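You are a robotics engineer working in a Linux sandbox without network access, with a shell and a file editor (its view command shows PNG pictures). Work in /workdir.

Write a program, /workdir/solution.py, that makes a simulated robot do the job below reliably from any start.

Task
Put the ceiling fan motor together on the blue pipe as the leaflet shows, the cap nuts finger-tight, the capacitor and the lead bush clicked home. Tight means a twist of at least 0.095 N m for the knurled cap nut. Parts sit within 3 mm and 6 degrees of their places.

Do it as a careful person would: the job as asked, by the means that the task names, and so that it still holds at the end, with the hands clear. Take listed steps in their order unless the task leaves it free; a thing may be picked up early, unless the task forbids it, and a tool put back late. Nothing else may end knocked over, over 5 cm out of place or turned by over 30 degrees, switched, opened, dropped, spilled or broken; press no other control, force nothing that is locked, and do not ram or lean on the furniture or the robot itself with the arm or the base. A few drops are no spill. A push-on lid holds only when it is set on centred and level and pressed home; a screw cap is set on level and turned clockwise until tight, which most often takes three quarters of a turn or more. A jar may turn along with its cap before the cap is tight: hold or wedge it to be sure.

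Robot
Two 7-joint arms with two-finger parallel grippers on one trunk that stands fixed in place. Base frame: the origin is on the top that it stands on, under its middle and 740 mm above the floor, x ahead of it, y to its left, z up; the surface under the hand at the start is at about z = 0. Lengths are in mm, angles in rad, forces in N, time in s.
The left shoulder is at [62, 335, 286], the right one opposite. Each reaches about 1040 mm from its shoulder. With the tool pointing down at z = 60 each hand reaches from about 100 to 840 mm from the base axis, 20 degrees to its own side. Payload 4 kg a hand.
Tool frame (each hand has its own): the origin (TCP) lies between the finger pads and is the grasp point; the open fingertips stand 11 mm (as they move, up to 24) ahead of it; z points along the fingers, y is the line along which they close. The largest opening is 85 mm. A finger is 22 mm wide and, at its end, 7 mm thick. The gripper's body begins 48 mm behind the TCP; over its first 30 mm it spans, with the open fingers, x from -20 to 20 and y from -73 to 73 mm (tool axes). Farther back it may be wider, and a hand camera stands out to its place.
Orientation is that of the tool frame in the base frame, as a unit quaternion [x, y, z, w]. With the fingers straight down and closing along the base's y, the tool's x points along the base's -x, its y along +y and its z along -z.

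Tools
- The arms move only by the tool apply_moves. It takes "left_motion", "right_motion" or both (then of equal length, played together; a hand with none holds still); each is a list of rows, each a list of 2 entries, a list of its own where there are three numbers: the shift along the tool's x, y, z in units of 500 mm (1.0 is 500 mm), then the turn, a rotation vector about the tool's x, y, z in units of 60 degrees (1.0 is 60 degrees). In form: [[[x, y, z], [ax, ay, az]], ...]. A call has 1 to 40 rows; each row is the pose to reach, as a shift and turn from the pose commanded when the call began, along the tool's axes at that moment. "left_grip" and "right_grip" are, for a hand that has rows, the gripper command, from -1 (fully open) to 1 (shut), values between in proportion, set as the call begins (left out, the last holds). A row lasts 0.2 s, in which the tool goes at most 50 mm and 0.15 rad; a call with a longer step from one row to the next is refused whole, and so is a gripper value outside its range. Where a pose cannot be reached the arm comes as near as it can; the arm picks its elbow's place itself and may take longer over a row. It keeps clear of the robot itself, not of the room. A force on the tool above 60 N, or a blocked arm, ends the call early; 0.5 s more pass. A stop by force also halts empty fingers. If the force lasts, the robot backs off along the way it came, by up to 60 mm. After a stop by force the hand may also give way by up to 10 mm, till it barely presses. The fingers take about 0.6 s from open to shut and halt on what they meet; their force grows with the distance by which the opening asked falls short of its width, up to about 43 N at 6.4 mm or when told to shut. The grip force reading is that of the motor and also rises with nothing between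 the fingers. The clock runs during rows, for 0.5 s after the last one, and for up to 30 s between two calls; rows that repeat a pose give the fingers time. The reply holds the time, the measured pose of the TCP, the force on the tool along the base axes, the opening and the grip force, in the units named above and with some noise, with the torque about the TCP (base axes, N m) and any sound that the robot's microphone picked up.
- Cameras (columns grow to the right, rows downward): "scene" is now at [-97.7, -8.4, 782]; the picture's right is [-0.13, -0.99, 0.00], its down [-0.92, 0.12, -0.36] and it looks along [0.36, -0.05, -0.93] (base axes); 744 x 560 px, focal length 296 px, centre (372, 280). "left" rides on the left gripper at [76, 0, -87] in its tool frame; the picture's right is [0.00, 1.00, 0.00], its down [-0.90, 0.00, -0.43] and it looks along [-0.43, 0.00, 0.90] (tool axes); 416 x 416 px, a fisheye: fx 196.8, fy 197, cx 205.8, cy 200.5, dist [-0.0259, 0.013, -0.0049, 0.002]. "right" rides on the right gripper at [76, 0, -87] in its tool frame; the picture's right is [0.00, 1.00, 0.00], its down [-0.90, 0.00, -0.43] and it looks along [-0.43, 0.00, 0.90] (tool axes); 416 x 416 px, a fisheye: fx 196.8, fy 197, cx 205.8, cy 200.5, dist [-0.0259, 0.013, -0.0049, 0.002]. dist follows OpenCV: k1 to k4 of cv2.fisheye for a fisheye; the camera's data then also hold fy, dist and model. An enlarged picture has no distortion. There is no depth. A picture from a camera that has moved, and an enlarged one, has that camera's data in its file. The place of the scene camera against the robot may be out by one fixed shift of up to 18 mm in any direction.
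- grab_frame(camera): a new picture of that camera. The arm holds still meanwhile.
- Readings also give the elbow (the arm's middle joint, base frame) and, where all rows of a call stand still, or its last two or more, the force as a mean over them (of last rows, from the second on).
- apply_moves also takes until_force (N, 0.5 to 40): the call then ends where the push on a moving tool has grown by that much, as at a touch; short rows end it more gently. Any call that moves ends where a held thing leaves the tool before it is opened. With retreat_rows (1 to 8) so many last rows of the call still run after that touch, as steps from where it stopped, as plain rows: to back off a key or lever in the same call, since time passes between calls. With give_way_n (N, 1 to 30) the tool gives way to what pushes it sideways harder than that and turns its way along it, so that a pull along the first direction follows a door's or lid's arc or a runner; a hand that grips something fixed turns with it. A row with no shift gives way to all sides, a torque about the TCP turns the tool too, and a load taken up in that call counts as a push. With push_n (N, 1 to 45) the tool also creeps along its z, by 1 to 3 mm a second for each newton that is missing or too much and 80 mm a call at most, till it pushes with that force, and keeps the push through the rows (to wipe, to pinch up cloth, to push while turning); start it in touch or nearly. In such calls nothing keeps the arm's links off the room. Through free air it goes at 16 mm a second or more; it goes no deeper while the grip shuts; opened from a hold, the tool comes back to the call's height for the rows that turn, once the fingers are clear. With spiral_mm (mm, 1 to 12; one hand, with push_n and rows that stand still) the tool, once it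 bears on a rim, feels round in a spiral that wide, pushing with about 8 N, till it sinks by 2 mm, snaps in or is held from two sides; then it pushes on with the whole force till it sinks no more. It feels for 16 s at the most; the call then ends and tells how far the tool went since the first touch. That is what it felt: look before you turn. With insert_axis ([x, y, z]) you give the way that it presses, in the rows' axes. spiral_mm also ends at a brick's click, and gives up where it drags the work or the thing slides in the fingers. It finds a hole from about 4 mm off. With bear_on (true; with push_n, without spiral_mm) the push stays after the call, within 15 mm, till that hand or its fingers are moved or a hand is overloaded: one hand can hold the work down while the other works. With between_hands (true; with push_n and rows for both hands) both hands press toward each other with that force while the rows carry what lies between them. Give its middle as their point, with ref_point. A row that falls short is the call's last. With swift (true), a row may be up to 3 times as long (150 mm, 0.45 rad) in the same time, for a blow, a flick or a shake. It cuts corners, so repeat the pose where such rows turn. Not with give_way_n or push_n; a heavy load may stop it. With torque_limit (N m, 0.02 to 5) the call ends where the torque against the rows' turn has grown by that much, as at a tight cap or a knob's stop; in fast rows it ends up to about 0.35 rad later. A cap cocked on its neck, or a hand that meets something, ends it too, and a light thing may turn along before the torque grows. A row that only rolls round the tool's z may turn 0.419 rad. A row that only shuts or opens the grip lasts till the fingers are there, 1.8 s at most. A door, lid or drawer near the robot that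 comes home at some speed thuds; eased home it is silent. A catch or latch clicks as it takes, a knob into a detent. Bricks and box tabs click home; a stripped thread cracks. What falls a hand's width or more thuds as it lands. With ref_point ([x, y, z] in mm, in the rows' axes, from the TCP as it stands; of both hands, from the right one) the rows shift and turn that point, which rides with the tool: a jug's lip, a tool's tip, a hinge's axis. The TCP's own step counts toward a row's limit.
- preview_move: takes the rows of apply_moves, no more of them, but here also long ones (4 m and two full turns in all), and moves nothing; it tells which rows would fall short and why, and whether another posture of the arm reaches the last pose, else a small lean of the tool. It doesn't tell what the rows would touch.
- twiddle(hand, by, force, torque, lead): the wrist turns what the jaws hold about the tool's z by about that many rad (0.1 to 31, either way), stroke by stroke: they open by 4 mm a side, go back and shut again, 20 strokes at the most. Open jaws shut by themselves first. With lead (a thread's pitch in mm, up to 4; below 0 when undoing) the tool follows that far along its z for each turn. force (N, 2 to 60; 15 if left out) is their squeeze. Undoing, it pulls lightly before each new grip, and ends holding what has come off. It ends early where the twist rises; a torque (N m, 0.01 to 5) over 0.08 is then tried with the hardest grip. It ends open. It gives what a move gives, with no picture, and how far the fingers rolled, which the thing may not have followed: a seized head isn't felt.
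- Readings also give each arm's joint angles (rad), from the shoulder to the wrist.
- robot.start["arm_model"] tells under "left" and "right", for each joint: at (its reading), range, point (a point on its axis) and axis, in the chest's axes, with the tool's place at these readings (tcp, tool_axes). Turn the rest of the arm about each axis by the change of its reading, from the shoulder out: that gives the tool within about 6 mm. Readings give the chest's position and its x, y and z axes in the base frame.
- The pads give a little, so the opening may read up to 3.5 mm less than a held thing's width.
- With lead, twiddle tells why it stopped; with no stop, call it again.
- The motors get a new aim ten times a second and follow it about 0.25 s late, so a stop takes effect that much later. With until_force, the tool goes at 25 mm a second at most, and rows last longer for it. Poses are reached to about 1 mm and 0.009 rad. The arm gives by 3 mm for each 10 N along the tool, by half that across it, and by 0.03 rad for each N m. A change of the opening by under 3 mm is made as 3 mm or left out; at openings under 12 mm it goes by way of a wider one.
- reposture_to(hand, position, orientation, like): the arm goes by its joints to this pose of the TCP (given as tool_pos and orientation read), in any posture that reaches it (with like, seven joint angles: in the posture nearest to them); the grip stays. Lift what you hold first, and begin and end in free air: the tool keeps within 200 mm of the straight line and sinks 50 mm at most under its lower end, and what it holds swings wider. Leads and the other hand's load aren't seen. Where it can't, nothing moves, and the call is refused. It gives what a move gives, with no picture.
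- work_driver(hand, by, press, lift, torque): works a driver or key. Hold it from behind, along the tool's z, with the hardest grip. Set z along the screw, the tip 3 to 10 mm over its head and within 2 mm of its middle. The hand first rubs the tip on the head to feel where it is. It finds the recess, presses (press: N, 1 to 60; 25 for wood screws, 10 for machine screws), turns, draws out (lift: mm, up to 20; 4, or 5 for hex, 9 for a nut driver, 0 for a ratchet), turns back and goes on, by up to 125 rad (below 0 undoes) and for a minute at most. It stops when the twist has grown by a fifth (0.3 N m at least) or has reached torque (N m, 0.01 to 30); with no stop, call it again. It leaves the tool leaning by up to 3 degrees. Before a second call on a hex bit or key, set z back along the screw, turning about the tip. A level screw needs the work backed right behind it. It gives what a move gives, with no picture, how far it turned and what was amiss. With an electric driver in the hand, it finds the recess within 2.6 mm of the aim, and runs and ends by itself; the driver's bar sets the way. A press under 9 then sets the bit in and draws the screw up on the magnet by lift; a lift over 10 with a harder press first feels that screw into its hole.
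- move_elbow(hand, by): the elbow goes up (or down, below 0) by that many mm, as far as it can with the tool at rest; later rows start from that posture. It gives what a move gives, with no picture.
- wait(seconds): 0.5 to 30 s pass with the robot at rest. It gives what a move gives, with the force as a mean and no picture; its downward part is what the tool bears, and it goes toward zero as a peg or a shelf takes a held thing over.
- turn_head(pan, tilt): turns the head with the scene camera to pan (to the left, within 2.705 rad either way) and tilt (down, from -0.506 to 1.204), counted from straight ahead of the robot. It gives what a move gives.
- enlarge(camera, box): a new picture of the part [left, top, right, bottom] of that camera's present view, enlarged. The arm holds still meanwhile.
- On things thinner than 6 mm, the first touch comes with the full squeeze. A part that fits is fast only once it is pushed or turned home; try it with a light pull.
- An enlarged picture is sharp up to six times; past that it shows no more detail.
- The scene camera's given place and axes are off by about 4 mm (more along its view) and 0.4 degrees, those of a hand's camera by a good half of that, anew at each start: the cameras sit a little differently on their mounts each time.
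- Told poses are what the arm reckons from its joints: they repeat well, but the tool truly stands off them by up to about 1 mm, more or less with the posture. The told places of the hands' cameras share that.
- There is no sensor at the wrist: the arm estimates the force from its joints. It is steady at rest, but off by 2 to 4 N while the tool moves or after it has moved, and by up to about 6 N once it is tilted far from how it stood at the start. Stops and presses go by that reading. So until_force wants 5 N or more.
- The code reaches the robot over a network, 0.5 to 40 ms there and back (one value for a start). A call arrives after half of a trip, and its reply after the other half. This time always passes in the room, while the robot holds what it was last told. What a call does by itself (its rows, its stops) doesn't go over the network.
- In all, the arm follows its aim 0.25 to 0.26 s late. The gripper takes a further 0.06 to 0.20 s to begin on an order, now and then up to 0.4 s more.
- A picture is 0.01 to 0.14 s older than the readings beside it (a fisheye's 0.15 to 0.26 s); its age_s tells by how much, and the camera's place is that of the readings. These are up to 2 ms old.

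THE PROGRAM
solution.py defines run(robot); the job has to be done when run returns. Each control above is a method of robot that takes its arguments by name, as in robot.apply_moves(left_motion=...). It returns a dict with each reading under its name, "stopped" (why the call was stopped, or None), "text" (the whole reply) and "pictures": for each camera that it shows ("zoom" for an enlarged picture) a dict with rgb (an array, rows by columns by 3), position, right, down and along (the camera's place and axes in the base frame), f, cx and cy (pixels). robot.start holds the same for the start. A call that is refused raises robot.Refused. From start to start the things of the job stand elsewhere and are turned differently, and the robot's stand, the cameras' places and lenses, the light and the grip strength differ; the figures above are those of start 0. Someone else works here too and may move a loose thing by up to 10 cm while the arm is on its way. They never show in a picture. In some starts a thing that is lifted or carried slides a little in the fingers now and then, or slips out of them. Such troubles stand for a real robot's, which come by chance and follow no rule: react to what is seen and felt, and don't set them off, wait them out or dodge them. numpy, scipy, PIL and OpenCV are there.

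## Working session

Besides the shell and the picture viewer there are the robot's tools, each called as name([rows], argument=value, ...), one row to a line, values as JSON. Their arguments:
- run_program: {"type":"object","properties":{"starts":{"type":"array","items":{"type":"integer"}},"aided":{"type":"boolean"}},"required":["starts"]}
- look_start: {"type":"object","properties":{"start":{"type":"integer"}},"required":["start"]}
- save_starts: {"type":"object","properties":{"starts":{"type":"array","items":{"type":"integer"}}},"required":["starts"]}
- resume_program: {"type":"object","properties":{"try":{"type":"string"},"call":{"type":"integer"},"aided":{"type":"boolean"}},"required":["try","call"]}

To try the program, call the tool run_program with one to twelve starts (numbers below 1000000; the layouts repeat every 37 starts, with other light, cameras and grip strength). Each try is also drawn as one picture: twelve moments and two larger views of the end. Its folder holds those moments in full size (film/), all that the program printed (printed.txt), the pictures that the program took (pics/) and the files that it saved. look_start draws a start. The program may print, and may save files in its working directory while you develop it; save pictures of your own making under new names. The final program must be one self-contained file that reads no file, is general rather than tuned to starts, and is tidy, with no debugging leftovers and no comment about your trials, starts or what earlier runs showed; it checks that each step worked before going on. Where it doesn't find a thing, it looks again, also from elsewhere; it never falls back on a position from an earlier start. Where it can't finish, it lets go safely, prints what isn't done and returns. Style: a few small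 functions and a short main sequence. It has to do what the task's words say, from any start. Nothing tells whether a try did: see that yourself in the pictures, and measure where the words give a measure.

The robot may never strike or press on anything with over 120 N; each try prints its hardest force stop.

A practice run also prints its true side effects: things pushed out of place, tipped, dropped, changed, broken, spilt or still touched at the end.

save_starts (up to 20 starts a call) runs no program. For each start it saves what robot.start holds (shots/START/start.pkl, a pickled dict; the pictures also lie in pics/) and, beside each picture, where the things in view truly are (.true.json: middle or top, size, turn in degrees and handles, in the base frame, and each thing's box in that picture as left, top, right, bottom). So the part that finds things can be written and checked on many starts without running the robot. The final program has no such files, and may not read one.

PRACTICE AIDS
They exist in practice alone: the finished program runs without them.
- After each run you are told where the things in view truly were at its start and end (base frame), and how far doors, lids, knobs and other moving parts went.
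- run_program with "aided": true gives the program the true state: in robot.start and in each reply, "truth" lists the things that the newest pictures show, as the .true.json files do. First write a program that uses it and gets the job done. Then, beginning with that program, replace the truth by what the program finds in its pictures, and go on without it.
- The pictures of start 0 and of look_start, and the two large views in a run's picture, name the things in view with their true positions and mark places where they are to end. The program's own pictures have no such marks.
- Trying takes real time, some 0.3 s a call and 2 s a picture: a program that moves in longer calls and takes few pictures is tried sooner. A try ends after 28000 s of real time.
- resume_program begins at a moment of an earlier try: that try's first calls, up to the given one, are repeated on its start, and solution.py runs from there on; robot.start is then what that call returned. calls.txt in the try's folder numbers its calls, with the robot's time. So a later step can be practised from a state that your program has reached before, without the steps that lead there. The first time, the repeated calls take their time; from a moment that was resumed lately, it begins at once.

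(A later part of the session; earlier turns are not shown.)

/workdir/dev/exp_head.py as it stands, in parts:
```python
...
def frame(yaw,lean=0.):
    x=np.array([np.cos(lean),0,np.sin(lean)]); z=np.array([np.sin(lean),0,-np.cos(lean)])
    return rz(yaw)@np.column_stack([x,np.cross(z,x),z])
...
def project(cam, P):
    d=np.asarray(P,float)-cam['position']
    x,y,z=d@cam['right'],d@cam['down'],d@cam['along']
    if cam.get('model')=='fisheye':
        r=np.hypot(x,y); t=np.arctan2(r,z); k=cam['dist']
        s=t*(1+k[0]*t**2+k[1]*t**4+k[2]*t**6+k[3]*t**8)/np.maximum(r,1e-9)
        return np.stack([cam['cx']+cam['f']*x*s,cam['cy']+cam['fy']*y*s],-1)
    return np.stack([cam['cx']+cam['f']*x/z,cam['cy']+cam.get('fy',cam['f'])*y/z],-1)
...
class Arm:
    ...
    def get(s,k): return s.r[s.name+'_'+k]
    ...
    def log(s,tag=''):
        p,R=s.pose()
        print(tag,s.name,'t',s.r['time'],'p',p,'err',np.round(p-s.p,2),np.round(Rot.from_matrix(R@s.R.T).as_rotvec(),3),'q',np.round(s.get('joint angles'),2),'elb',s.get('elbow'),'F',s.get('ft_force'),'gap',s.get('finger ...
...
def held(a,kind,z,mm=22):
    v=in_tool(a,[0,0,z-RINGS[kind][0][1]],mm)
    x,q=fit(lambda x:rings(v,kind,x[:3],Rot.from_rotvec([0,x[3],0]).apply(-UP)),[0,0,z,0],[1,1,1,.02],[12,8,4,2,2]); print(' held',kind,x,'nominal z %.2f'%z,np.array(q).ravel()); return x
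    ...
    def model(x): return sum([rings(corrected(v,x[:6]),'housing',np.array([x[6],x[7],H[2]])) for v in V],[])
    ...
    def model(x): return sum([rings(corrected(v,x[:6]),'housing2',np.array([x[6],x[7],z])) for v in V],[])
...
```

View /tmp/m.png

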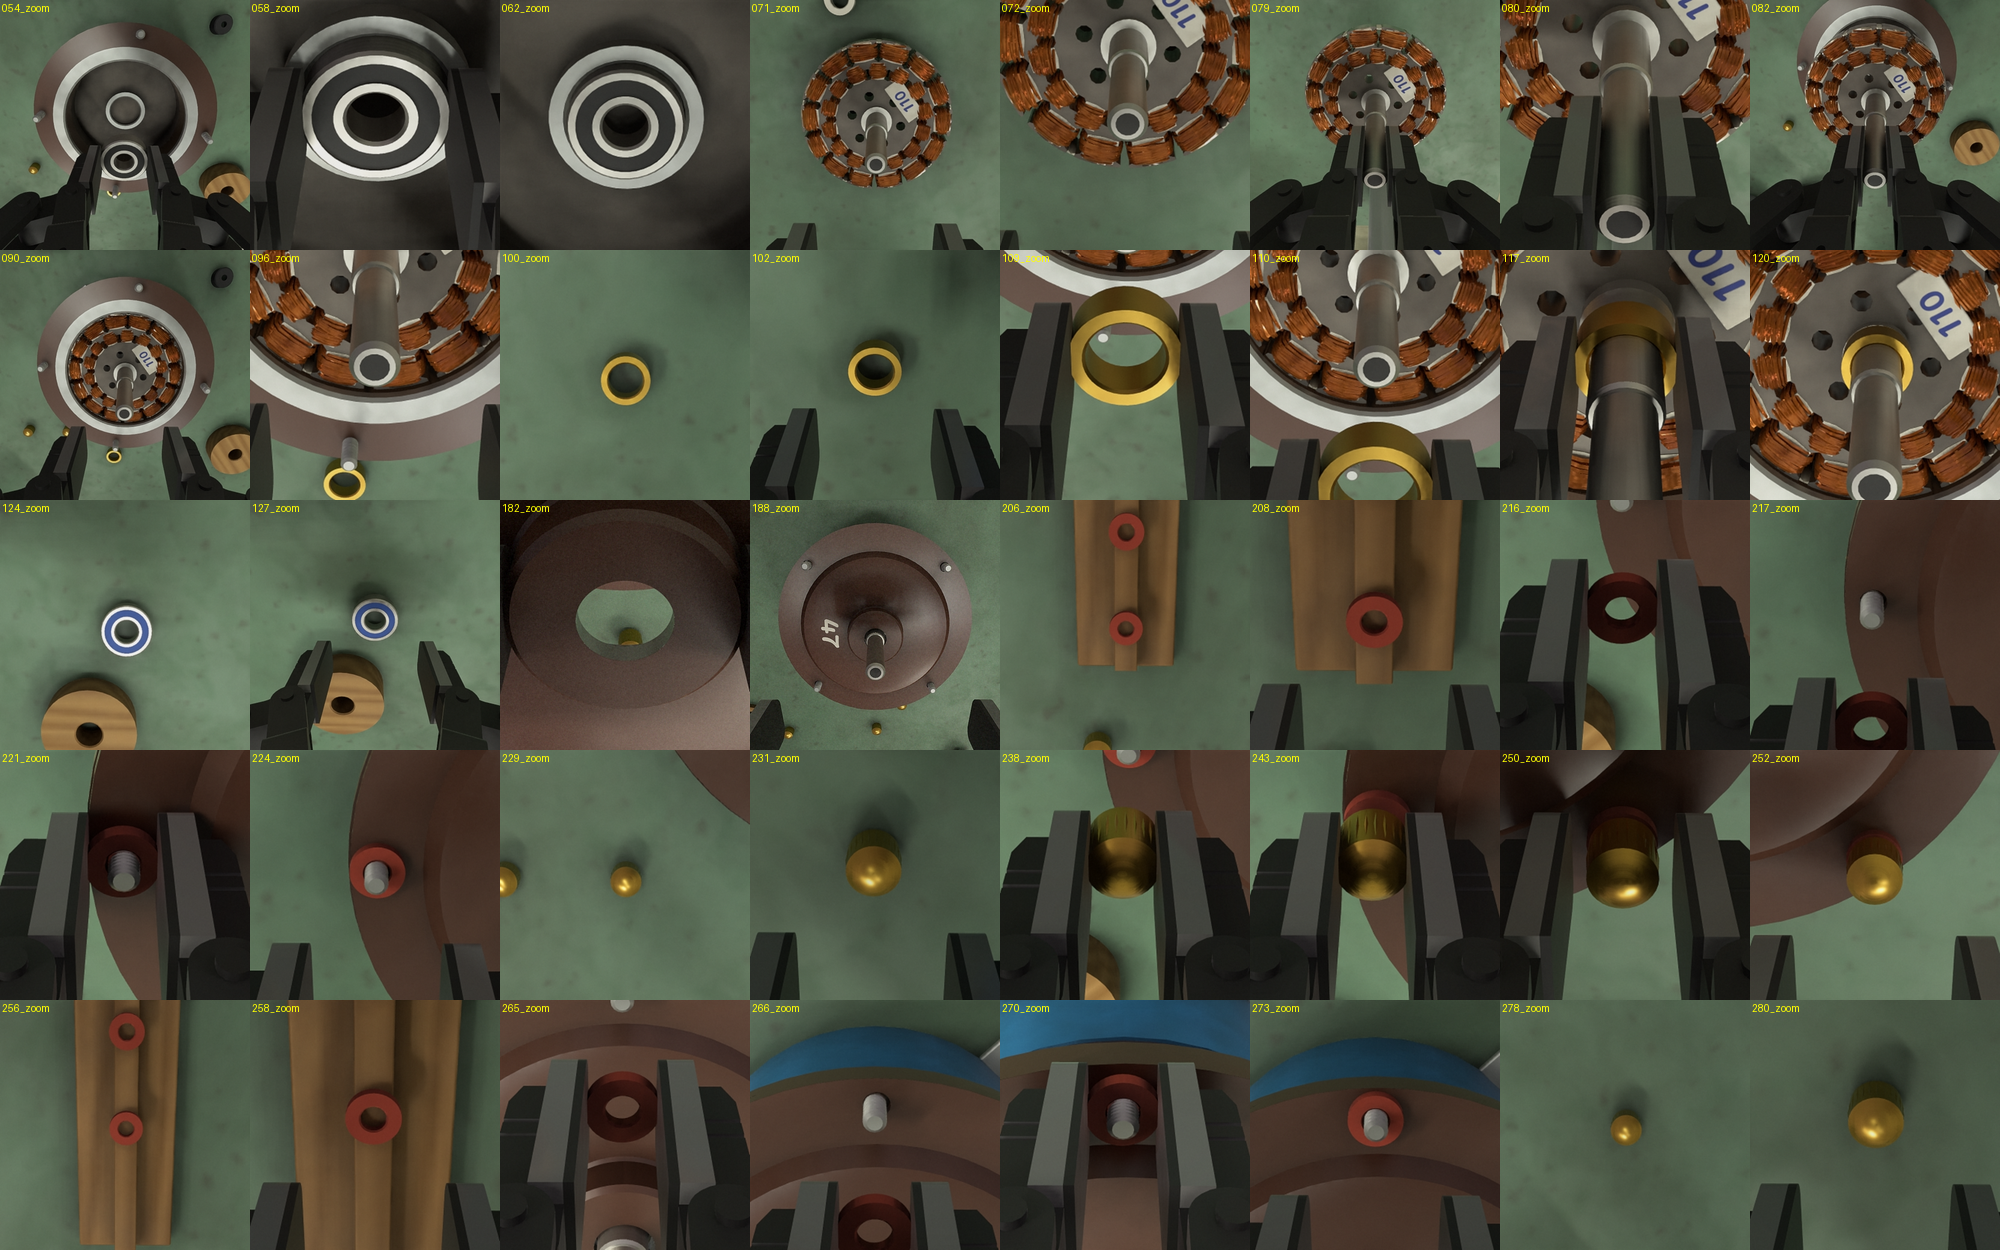

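```bash
cd /workdir && mkdir -p src && cat > src/a_geometry.py <<'E'
"""Puts the ceiling fan motor together on the blue pipe, in the order of its leaflet.

Lengths are in mm and angles in rad. A pose is a 4 x 4 matrix in the base frame. The pose
of a part has its origin in the middle of the part's foot and its z along the part's axis.
"""
from dataclasses import dataclass, replace

import cv2
import numpy as np
from scipy.ndimage import gaussian_filter1d
from scipy.spatial.transform import Rotation

UP = np.array([0., 0., 1.])
FULL_TURN = np.arange(24) * np.pi / 12


class Failed(Exception):
    """A move or a step did not work."""


# ---------------------------------------------------------------- poses

def shift(x=0., y=0., z=0.):
    return np.array([[1, 0, 0, x], [0, 1, 0, y], [0, 0, 1, z], [0, 0, 0, 1.]])


def turn(x=0., y=0., z=0.):
    pose = np.eye(4)
    pose[:3, :3] = cv2.Rodrigues(np.array([x, y, z], float))[0]
    return pose


def at(pose):
    return pose[:3, 3]


def heading(pose):
    return np.arctan2(pose[1, 0], pose[0, 0])


def carry(pose, points):
    return points @ pose[:3, :3].T + at(pose)


def length(vectors):
    return np.linalg.norm(vectors, axis=-1)


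def unit(vectors):
    return vectors / length(vectors)[..., None]


def apart(a, b):
    """Distance between two poses, seen from above."""
    return length(at(a)[:2] - at(b)[:2])


def tilt_to(axis):
    """The shortest turn that takes z to this direction."""
    return turn(*np.cross(UP, axis) * np.arccos(axis[2]) / max(length(axis[:2]), 1e-9))


def pointing(yaw, lean=0.):
    """Fingers down with the hand camera towards yaw; a positive lean raises the camera."""
    return turn(z=yaw) @ turn(y=-lean) @ np.diag([1., -1, -1, 1])


E
cat > src/b_parts.py <<'E'
# ---------------------------------------------------------------- the parts

def ring(radius, x=0., count=16):
    angles = np.arange(count) * 2 * np.pi / count
    return np.column_stack([x + radius * np.cos(angles), radius * np.sin(angles)])


def disc(radius, x=0.):
    return np.vstack([ring(radius, x, 10), ring(radius / 2, x, 5)])


def patch(xs, ys):
    return np.array([(x, y) for x in xs for y in ys], float)


@dataclass
class Kind:
    """What a part looks like and how it is held."""
    radius: float
    height: float
    width: float = 0.    # between the pads
    grip: float = 2.     # height of the fingertips over the foot
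    level: float = 0.    # height of the marks
    marks: tuple = ()    # (colour, points seen from above); '-' before a colour means any other
    edges: tuple = ()    # (contrast of inside to outside, profile of (radius, height), x of its axis)
    yaws: tuple = (0.,)  # headings that look different


LIGHT, RED, BRASS, BLUE = np.array([[.6, .6, .6], [.8, -.8, 0], [.4, .4, -.8], [-.6, 0, .6]])
SHAFT_END = ((-LIGHT, [(3.6, 0)], 0),)
STUD_END = ((LIGHT, [(2, 0), (2.5, -.6), (2.5, -3)], 0),)
KINDS = {
    'housing': Kind(
        83, 98, level=83,
        marks=(('brown', ring(75, count=32)), ('grey', ring(61, count=32)), ('-brown', ring(92))),
        edges=((RED, [(83, 83)], 0), (-RED, [(66, 83)], 0), (LIGHT, [(21.05, 50)], 0))),
    'black bearing': Kind(
        16, 10, width=32, grip=4, level=10,
        marks=(('dark', ring(11)), ('grey', ring(14.6)), ('-dark', ring(7.4)), ('-dark', ring(23))),
        edges=((LIGHT, [(8.8, 10)], 0), (-LIGHT, [(13.2, 10)], 0))),
    'stator': Kind(
        56, 125, width=12, grip=86, level=36,
        marks=(('warm', np.vstack([ring(46, count=32), ring(31)])), ('-warm', disc(18)), ('-copper', ring(66))),
        edges=((-LIGHT, [(3.6, 118)], 0), (LIGHT, [(11, 37)], 0))),
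    'spacer': Kind(
        11, 9, width=22, level=9,
        marks=(('brass', ring(9.6)), ('-brass', ring(20)), ('-brass', disc(4))),
        edges=((BRASS, [(11, 0), (11, 9)], 0), (-LIGHT, [(8.3, 9)], 0))),
    'blue bearing': Kind(
        17.5, 11, width=35, level=11,
        marks=(('blue', ring(12.5)), ('-blue', ring(20)), ('-blue', disc(5))),
        edges=((-BLUE, [(10.3, 11)], 0), (BLUE, [(14.7, 11)], 0))),
    'cover': Kind(
        83, 24, width=45, grip=12.5, level=3,
        marks=(('brown', np.vstack([ring(79, count=32), ring(32)])), ('-brown', ring(88, count=32))),
        edges=((RED, [(83, 0), (83, 3)], 0),)),
    'washer': Kind(
        7, 3, width=14, grip=-1.5, level=18,
        marks=(('red', ring(5.2)), ('-red', ring(11))),
        edges=((RED, [(7, 0), (7, 3)], 0), (-RED, [(-3.3, 0), (-3.3, 3)], 0))),
    'nut': Kind(
        7, 15, width=13.5, level=7,
        marks=(('brass', disc(5)), ('-brass', ring(14))),
        edges=((BRASS, [(6.8, 0), (6.8, 8), (6.6, 10), (5.8, 12.2), (4.4, 13.8), (2.4, 14.7), (0, 15)], 0),)),
    'clip': Kind(
        11, 16, width=21, grip=3, level=16, yaws=tuple(np.arange(48) * np.pi / 24),
        marks=(('white', ring(8.5)), ('white', ring(15, 31.5)), ('-white', disc(3)),
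               ('-white', np.vstack([ring(15)[3:-2], ring(21, 31.5)[np.r_[-5:6]]]))),
        edges=((LIGHT, [(10.5, 16)], 0), (-LIGHT, [(6.4, 16)], 0), (LIGHT, [(16.7, 16)], 31.5))),
    'lying capacitor': Kind(
        26, 27, width=27, grip=3, level=17, yaws=tuple(np.arange(36) * np.pi / 36),
        marks=(('grey', patch(range(-20, 21, 5), (-9, -3, 3, 9))), ('white', patch(range(-20, 21, 5), (-4, 4))),
               ('-grey', patch(range(-20, 21, 5), (-18, 18))), ('-white', patch((-29, 29), (-8, 0, 8))))),
    'capacitor': Kind(
        13.5, 48, width=27, grip=26, level=48,
        edges=((-LIGHT, [(11.4, 48)], 0),)),
    'bush': Kind(
        10, 14, width=20, grip=3, level=7,
        marks=(('dark', disc(8)), ('-dark', ring(18))),
        edges=((-LIGHT, [(10, 0), (10, 13), (9, 14)], 0), (-LIGHT, [(3, 14)], 0))),
}


E
cat > src/c_vision.py <<'E'
# ---------------------------------------------------------------- seeing

def project(view, points):
    rays = np.asarray(points, float) - view['position']
    x, y, z = rays @ view['right'], rays @ view['down'], rays @ view['along']
    scale = 1 / np.maximum(z, 1e-3)
    if view.get('model') == 'fisheye':
        angle = np.arctan2(np.hypot(x, y), z)
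        scale = angle * np.polyval([*view['dist'][::-1], 1], angle ** 2) / (np.hypot(x, y) + 1e-9)
    return np.stack([view['cx'] + view['f'] * x * scale, view['cy'] + view['f'] * y * scale], -1)


def corrected(view, error):
    """The view with its camera shifted and turned by six numbers, in the camera's own axes."""
    axes = np.array([view['right'], view['down'], view['along']])
    right, down, along = turn(*error[3:])[:3, :3] @ axes
    return dict(view, position=view['position'] + error[:3] @ axes, right=right, down=down, along=along)


def colours_at(view, pixels):
    """Logarithms of red, green and blue at a two-dimensional array of pixels; nan off the picture."""
    pixels = np.clip(pixels - .5, -9, 9999).astype(np.float32)
    return cv2.remap(np.log(view['rgb'].astype(np.float32) + 4), pixels[..., 0], pixels[..., 1],
                     cv2.INTER_LINEAR, borderValue=(np.nan,) * 3)


def blur(image, sigma):
    return cv2.GaussianBlur(image.astype(np.float32), (0, 0), sigma)


HUES = {'table': [(-.2, -.24), (-.13, -.33)], 'neutral': [(0, -.08), (-.05, .08)], 'brown': [(.33, -.19)],
        'wood': [(.27, -.52)], 'brass': [(.22, -.95), (0, -.7), (.05, -1.1)], 'copper': [(.58, -.75)],
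        'red': [(.74, -.27)], 'blue': [(-.3, .45)], 'pipe': [(-.75, .2)]}


class Plan:
    """The table seen from straight above, a pixel to the millimetre, sorted into colours."""
    LEVEL = 10.

    def __init__(self, views, low, high):
        self.eye, self.low = views[0]['position'], np.round(low)
        self.xy = np.stack(np.meshgrid(*map(np.arange, self.low, high), indexing='ij'), -1)
        points = np.dstack([self.xy, np.full(self.xy.shape[:2], self.LEVEL)])
        image = np.full(points.shape, np.nan, np.float32)
        for view in views:
            image = np.where(np.isnan(image), colours_at(view, project(view, points)), image)
        seen = ~np.isnan(image).any(-1)
        image = np.nan_to_num(image)
        hue = image[..., ::2] - image[..., 1:2]
        green = seen & (length(hue - HUES['table'][0]) < .12)
        if green.sum() > 500:
            hue += HUES['table'][0] - np.median(hue[green], 0) + (.02, 0)
        nearest = np.argmin([np.min([length((hue - h) * (1, .6)) for h in hues], 0) for hues in HUES.values()], 0)
        masks = {name: seen & (nearest == i) for i, name in enumerate(HUES)}
        table = masks['table'].astype(np.float32)
        wide = [cv2.blur(cv2.blur(x, (61, 61)), (61, 61)) for x in (image[..., 1] * table, table)]
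        bright = image[..., 1] - (wide[0] + .01 * np.median(image[..., 1])) / (wide[1] + .01)
        masks['dark'] = (masks['neutral'] | masks['table']) & (bright < -.45)
        masks['table'] &= abs(bright) < .45
        masks['grey'] = masks['neutral'] & (bright > -.35)
        masks['white'] = masks['neutral'] & (bright > .3)
        masks['warm'] = masks['copper'] | masks['brown'] | masks['wood']
        self.masks = {name: blur(mask, .7) for name, mask in masks.items()}

    def share(self, colour, points):
        """How much of each set of points (on the last but one axis) has this colour."""
        mask = self.masks[colour.lstrip('-')]
        index = np.clip(np.round(points - self.low).astype(int), 0, np.array(mask.shape) - 1)
        share = mask[index[..., 0], index[..., 1]].mean(-1)
        return 1 - share if colour[0] == '-' else share

    def scale(self, level):
        return (self.eye[2] - self.LEVEL) / (self.eye[2] - level)

    def to_world(self, xy, level):
        return self.eye[:2] + (xy - self.eye[:2]) / self.scale(level)

    def from_world(self, xy, level):
        return self.eye[:2] + (xy - self.eye[:2]) * self.scale(level)

    def find(self, kind, least=.4):
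        """(score, pose) of the places that show the marks of this kind, the best first."""
        step, size = 1 + int(kind.radius // 25), int(min(3 * kind.radius, 200))
        near = cv2.blur(self.masks[kind.marks[0][0]], (size, size)) > .06
        near &= cv2.blur(self.masks['table'], (3 * size, 3 * size)) > .1
        spots, found = self.xy[::step, ::step][near[::step, ::step]], []
        for yaw in kind.yaws:
            xy, score = spots, np.ones(len(spots))
            for colour, points in kind.marks:
                score = score * self.share(colour, xy[:, None] + points @ turn(z=yaw)[:2, :2].T * self.scale(kind.level))
                xy, score = xy[score > least], score[score > least]
            found.append(np.column_stack([score, xy, np.full(len(xy), yaw)]))
        found, results = np.vstack(found), []
        while len(found):
            best = found[np.argmax(found[:, 0])]
            same = length(found[:, 1:3] - best[1:3]) < 2 * kind.radius
            top = found[same & (found[:, 0] > .9 * best[0]) & (abs(found[:, 3] - best[3]) < .3)].mean(0)
            results.append((best[0], shift(*self.to_world(top[1:3], kind.level)) @ turn(z=top[3])))
            found = found[~same]
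        return results


def outline(view, pose, edges, count=60):
    """Points of a turned part's edges as this view sees them, with their tangents and contrasts."""
    angles = np.arange(count) * 2 * np.pi / count
    out = np.column_stack([np.cos(angles), np.sin(angles), 0 * angles]) @ pose[:3, :3].T
    along, points = np.cross(pose[:3, 2], out), []
    for _, profile, x in edges:
        radius, height = np.array(profile).T
        stack = carry(pose, np.array([x, 0, 0])) + abs(radius)[:, None, None] * out + height[:, None, None] * pose[:3, 2]
        across = np.cross(along, view['position'] - stack.mean(0))
        outermost = np.argmax((stack * across).sum(-1) * np.sign(radius[0]), 0)
        points.append(stack[outermost, np.arange(count)])
    return np.vstack(points), np.tile(along, (len(edges), 1)), np.repeat([edge[0] for edge in edges], count, 0)


def find_edges(view, pose, edges, reach):
    """Where the picture shows each outline point, within reach mm: pixels, normals, found or not."""
    points, tangents, contrasts = outline(view, pose, edges)
    pixels = project(view, points)
    along = unit(project(view, points + .1 * tangents) - pixels)
    normals = along[:, ::-1] * (-1, 1)
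    span = max(1.5, reach * view['f'] / length(points[0] - view['position']))
    steps = np.arange(-span - 2, span + 2.1, .5)
    lines = pixels[:, None] + normals[:, None] * steps[:, None]
    profile = np.mean([colours_at(view, lines + k * along[:, None]) for k in (-1.5, 0, 1.5)], 0)
    fall = -np.nan_to_num(gaussian_filter1d((profile * contrasts[:, None]).sum(-1), 2, axis=1, order=1))
    peak = 4 + np.argmax(fall[:, 4:-4], 1)
    before, top, after = (fall[np.arange(len(peak)), peak + k] for k in (-1, 0, 1))
    offset = steps[peak] + np.clip(.25 * (before - after) / np.minimum(before - 2 * top + after, -1e-9), -.5, .5)
    return pixels + normals * offset[:, None], normals, (top >= before) & (top >= after) & (top > .012)


def fit(model, spread, reach):
    """Fits model(x), a list of (view, pose, edges), to the pictures; x is expected within spread of 0.

    Returns x and the share of the outline that the pictures confirm."""
    spread, x = np.array(spread, float), np.zeros(len(spread))
    for span in reach * np.array([1, .7, .4, .2, .1, .1]):
        pixels, normals, found = map(np.concatenate, zip(*(find_edges(*m, span) for m in model(x * spread))))

        def miss(x):
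            drawn = np.vstack([project(m[0], outline(*m)[0]) for m in model(x * spread)])
            return ((drawn - pixels) * normals).sum(1)

        left = miss(x)
        slopes = np.column_stack([(miss(x + 1e-3 * d) - left) / 1e-3 for d in np.eye(len(x))])
        step = np.zeros(len(x))
        for scale in np.geomspace(max(np.median(abs(left)), .7) * 2, .7, 8):
            weight = found / (1 + ((left + slopes @ step) / scale) ** 2) ** 2
            step = np.linalg.solve(slopes.T @ (weight[:, None] * slopes) + np.eye(len(x)), -slopes.T @ (weight * left) - x)
        x = x + step
    return x * spread, np.mean(found & (abs(miss(x)) < 1.2))


def refine(views, pose, edges, spread=(2, 2, 1, 0, 0, 0), reach=3.):
    """The pose, shifted and turned in its own axes until its edges lie on those in the views."""
    def moved(x):
        return pose @ shift(*x[:3]) @ turn(*x[3:])

    x, quality = fit(lambda x: [(view, moved(x), edges) for view in views], spread, reach)
    return moved(x), quality


E
cat > dev/lib.py <<'E'
import glob, pickle, json, sys, time
import numpy as np
from PIL import Image, ImageDraw
for _f in sorted(glob.glob('/workdir/src/*.py')): exec(compile(open(_f).read(),_f,'exec'))
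np.set_printoptions(precision=2,suppress=True,linewidth=220)
def load(path):
    c=json.load(open(path+'.json'))
    for k in('position','right','down','along'): c[k]=np.array(c[k])
    c['rgb']=np.array(Image.open(path+'.png').convert('RGB')); return c
def overlay(view,items,size=416,text=''):
    k=size/view['rgb'].shape[1]; im=Image.fromarray((255*(view['rgb']/255)**.7).astype(np.uint8)).resize((size,int(view['rgb'].shape[0]*k)),Image.LANCZOS); d=ImageDraw.Draw(im)
    for pose,edges in items:
        for u,v in project(view,outline(view,pose,edges)[0])*k: d.ellipse([u-1,v-1,u+.5,v+.5],fill=(0,255,255))
    d.text((2,2),text,fill=(255,255,0)); return im
def sheet(ims,cols,out='/tmp/m.png'):
    w,h=max(i.width for i in ims),max(i.height for i in ims); M=Image.new('RGB',(w*cols,h*((len(ims)+cols-1)//cols)))
    for k,i in enumerate(ims): M.paste(i,(k%cols*w,k//cols*h))
    M.save(out)
NAMES={'black-sealed bearing':'black bearing','blue-sealed bearing':'blue bearing','rewound fan stator':'stator','brass spacer':'spacer','brown top cover':'cover','red fibre washer':'washer','knurled cap nut':'nut','capacitor clip':'clip','white running capacitor':'lying capacitor','black lead bush':'bush','studded rotor housing':'housing'}
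E
cat > /tmp/t.py <<'E'
exec(open('/workdir/dev/lib.py').read())
for s in (0,1,3,4,5,6,7,9,12,13,16,17):
    d=pickle.load(open(f'/workdir/runs/015_start{s}/data.pkl','rb')); t0=time.time()
    plan=Plan(d['tiles'],(-150,-700),(850,780)); t1=time.time(); out=[]
    for name,kind in KINDS.items():
        if not kind.marks: continue
        T=[np.array(t['centre'][:2]) for t in d['truth'] if NAMES.get(t['name'])==name]; r=plan.find(kind,.25)
        hit=[any(length(at(p)[:2]-t)<32 for t in T) for _,p in r]
        out.append(f"{name[:5]} {len(T)}:"+','.join('%d%s'%(100*sc,'' if h else '(%d,%d)'%tuple(at(p)[:2])) for (sc,p),h in zip(r[:len(T)+2],hit)))
    print(s,'%.1f %.1f'%(t1-t0,time.time()-t1),' | '.join(out))
E
python3 /tmp/t.py
```

```text
0 1.3 22.1 housi 0:97(335,-13),25(651,-18) | black 1:88 | stato 1:74,43(487,-191),40(747,-297) | space 1:76,27(208,19),27(214,-107) | blue  1:97 | cover 1:96,34(550,-213),33(673,-48) | washe 4:99,99,99,99 | nut 3:95,94,72(736,-347),68(329,-419),59(316,-407) | clip 1:93,38(-109,-92),37(489,25) | lying 1:94,59(490,-275),51(228,-59) | bush 1:99,67(421,-171),67(96,4)
1 1.2 19.1 housi 0:94(374,94) | black 1:78,25(815,370) | stato 1:74,57(317,325),48(554,1) | space 1:72,27(340,8),27(242,419) | blue  1:95 | cover 1:96,38(614,-30),33(759,180) | washe 4:99,99,99,99 | nut 4:93,91,90,86,42(195,-38),42(181,-38) | clip 1:91,38(-61,-186),35(539,-84) | lying 1:81,50(568,-89),48(34,294) | bush 1:99,68(514,-351),65(314,-132)
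3 1.0 19.8 housi 0:92(380,-12) | black 1:83 | stato 1:77,45(410,92),44(571,-155) | space 1:76,29(454,321),27(296,97) | blue  1:91 | cover 1:97,35(636,-182),32(770,-4) | washe 4:99,99,99,99 | nut 4:96,92,89,85,74(532,-322),66(515,-315) | clip 1:91,41(-59,-244),36(570,61) | lying 1:92,54(573,-238),49(-55,49) | bush 1:99,75(183,-276),72(89,9)
4 0.9 18.8 housi 0:95(387,44),26(637,-7) | black 1:86 | stato 1:80,47(581,-22),45(421,160) | space 1:87,28(237,392),27(191,222) | blue  1:97 | cover 1:95,37(641,-47),33(781,158) | washe 4:99,99,99,99 | nut 3:95,91,90,65(416,-224),64(434,-230) | clip 1:87,34(578,197),32(510,-11) | lying 1:89,53(582,-101),48(41,295) | bush 1:72(96,-21),68(239,-117),63(436,103)
5 1.2 18.8 housi 0:96(341,137) | black 0: | stato 1:76,50(273,331),47(507,-3) | space 1:86,30(360,474),29(347,487) | blue  1:99 | cover 1:97,37(564,-48),32(708,174) | washe 4:99,99,99,99 | nut 4:99,98,96,95,70(467,-114),63(448,-110) | clip 1:82,35(696,-96),33(89,303) | lying 1:86,52(508,-85),49(-118,30) | bush 1:99,72(97,-28),63(374,206)
6 1.1 19.4 housi 0:96(331,-43) | black 1:83 | stato 1:81,44(523,-155),37(351,-47) | space 1:27(277,-157),26(218,-35) | blue  1:80 | cover 1:94,36(589,-182),32(710,-5) | washe 4:99,99,99,99 | nut 4:97,93,87,83,33(222,-443) | clip 1:90,40(209,-555),34(519,57) | lying 1:94,57(532,-240),43(37,301) | bush 1:99,67(91,3),67(-43,40)
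7 0.9 18.4 housi 0:95(381,88) | black 1:85 | stato 1:85,44(578,-13),37(403,87) | space 1:88,27(161,342),27(258,-31) | blue  1:96 | cover 1:97,38(640,-39),32(782,162) | washe 4:99,99,99,99 | nut 4:94,90,89,88,69(433,-239),62(416,-232) | clip 1:92,33(581,203),33(223,-515) | lying 1:87,53(580,-95),46(-60,-273) | bush 1:99,82(499,-196),74(425,43)
9 1.0 16.5 housi 0:92(384,99) | black 1:33 | stato 1:56,45(575,11),43(320,338) | space 0:36(439,198),30(245,437) | blue  1:98 | cover 1:95,39(636,-14),30(781,193) | washe 4:99,99,99,99 | nut 4:95,93,91,80,30(287,-516),28(251,371) | clip 1:72,31(-72,-193),31(-76,-266) | lying 1:87,49(569,-45),47(735,354) | bush 1:99,75(443,-42),75(431,56)
12 1.0 19.4 housi 0:95(385,82) | black 1:87 | stato 1:83,48(581,-2),44(457,185) | space 1:79,29(348,362),28(305,410) | blue  1:96 | cover 1:95,35(641,-27),32(778,180) | washe 4:99,99,99,99 | nut 3:92,90,81,72(434,-280),63(417,-272) | clip 1:74,38(-59,-196),33(577,217) | lying 1:53,52(580,-83),45(41,287) | bush 1:99,76(91,-26),65(378,-244)
13 1.1 15.8 housi 0:93(269,89),25(595,135) | black 1:82 | stato 1:79,67(718,244),52(208,290) | space 1:84,28(306,451),28(321,437) | blue  1:97 | cover 1:95,35(517,-95),32(628,107) | washe 4:99,99,99 | nut 4:96,96,94,66(346,-184),59(329,-178),28(334,-193) | clip 1:87,34(494,223),31(197,-486) | lying 1:92,54(468,-146),40(252,62) | bush 1:99,78(74,-21),70(212,-32)
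16 1.2 14.2 housi 0:92(539,-47),28(441,-318) | black 1:90 | stato 1:79,50(694,-8),45(642,-146) | space 1:84,32(621,-166),31(671,142) | blue  1:95,30(513,-95) | cover 1:70,26(475,-286),26(588,-60) | washe 3:99,99,99 | nut 3:94,93,92,65(479,-3),65(460,-4) | clip 1:97,35(809,-310),32(550,-104) | lying 1:94,56(553,-253),52(357,-251) | bush 1:99,86(532,595),84(523,654)
17 1.0 17.9 housi 0:77(324,144) | black 1:89 | stato 1:86,54(286,252),45(518,42) | space 1:91 | blue  1:96 | cover 1:79,37(576,9),32(709,230) | washe 4:99,99,99,99 | nut 4:82,66(443,13),63(424,13),36(434,23) | clip 1:84,32(639,354),31(521,261) | lying 1:96,53(516,-40),47(28,299) | bush 1:99,69(80,-15),67(-44,22)
```

```bash
cd /workdir; ls; ls src dev runs | head -120; wc -l src/* dev/*.py
```

```text
dev
pics
runs
shots
solution.py
src
start0
dev:
base0.py
base1.py
base2.py
exp_all.py
exp_head.py
exp_lib.py
lib.py
mont.py
ortho.py
util.py
vis1.py

runs:
002_start0
003_start0
004_start0
005_start12
006_start16
006_start2
007_start0
008_start18
009_start18
010_start18
011_start18
012_start18
013_start18
014_start18
015_start0
015_start1
015_start12
015_start13
015_start16
015_start17
015_start3
015_start4
015_start5
015_start6
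015_start7
015_start9

src:
a_geometry.py
b_parts.py
c_vision.py
   67 src/a_geometry.py
   83 src/b_parts.py
  164 src/c_vision.py
   37 dev/base0.py
   74 dev/base1.py
   18 dev/base2.py
  214 dev/exp_all.py
  217 dev/exp_head.py
   61 dev/exp_lib.py
   19 dev/lib.py
   10 dev/mont.py
   17 dev/ortho.py
    6 dev/util.py
   46 dev/vis1.py
 1033 total
```

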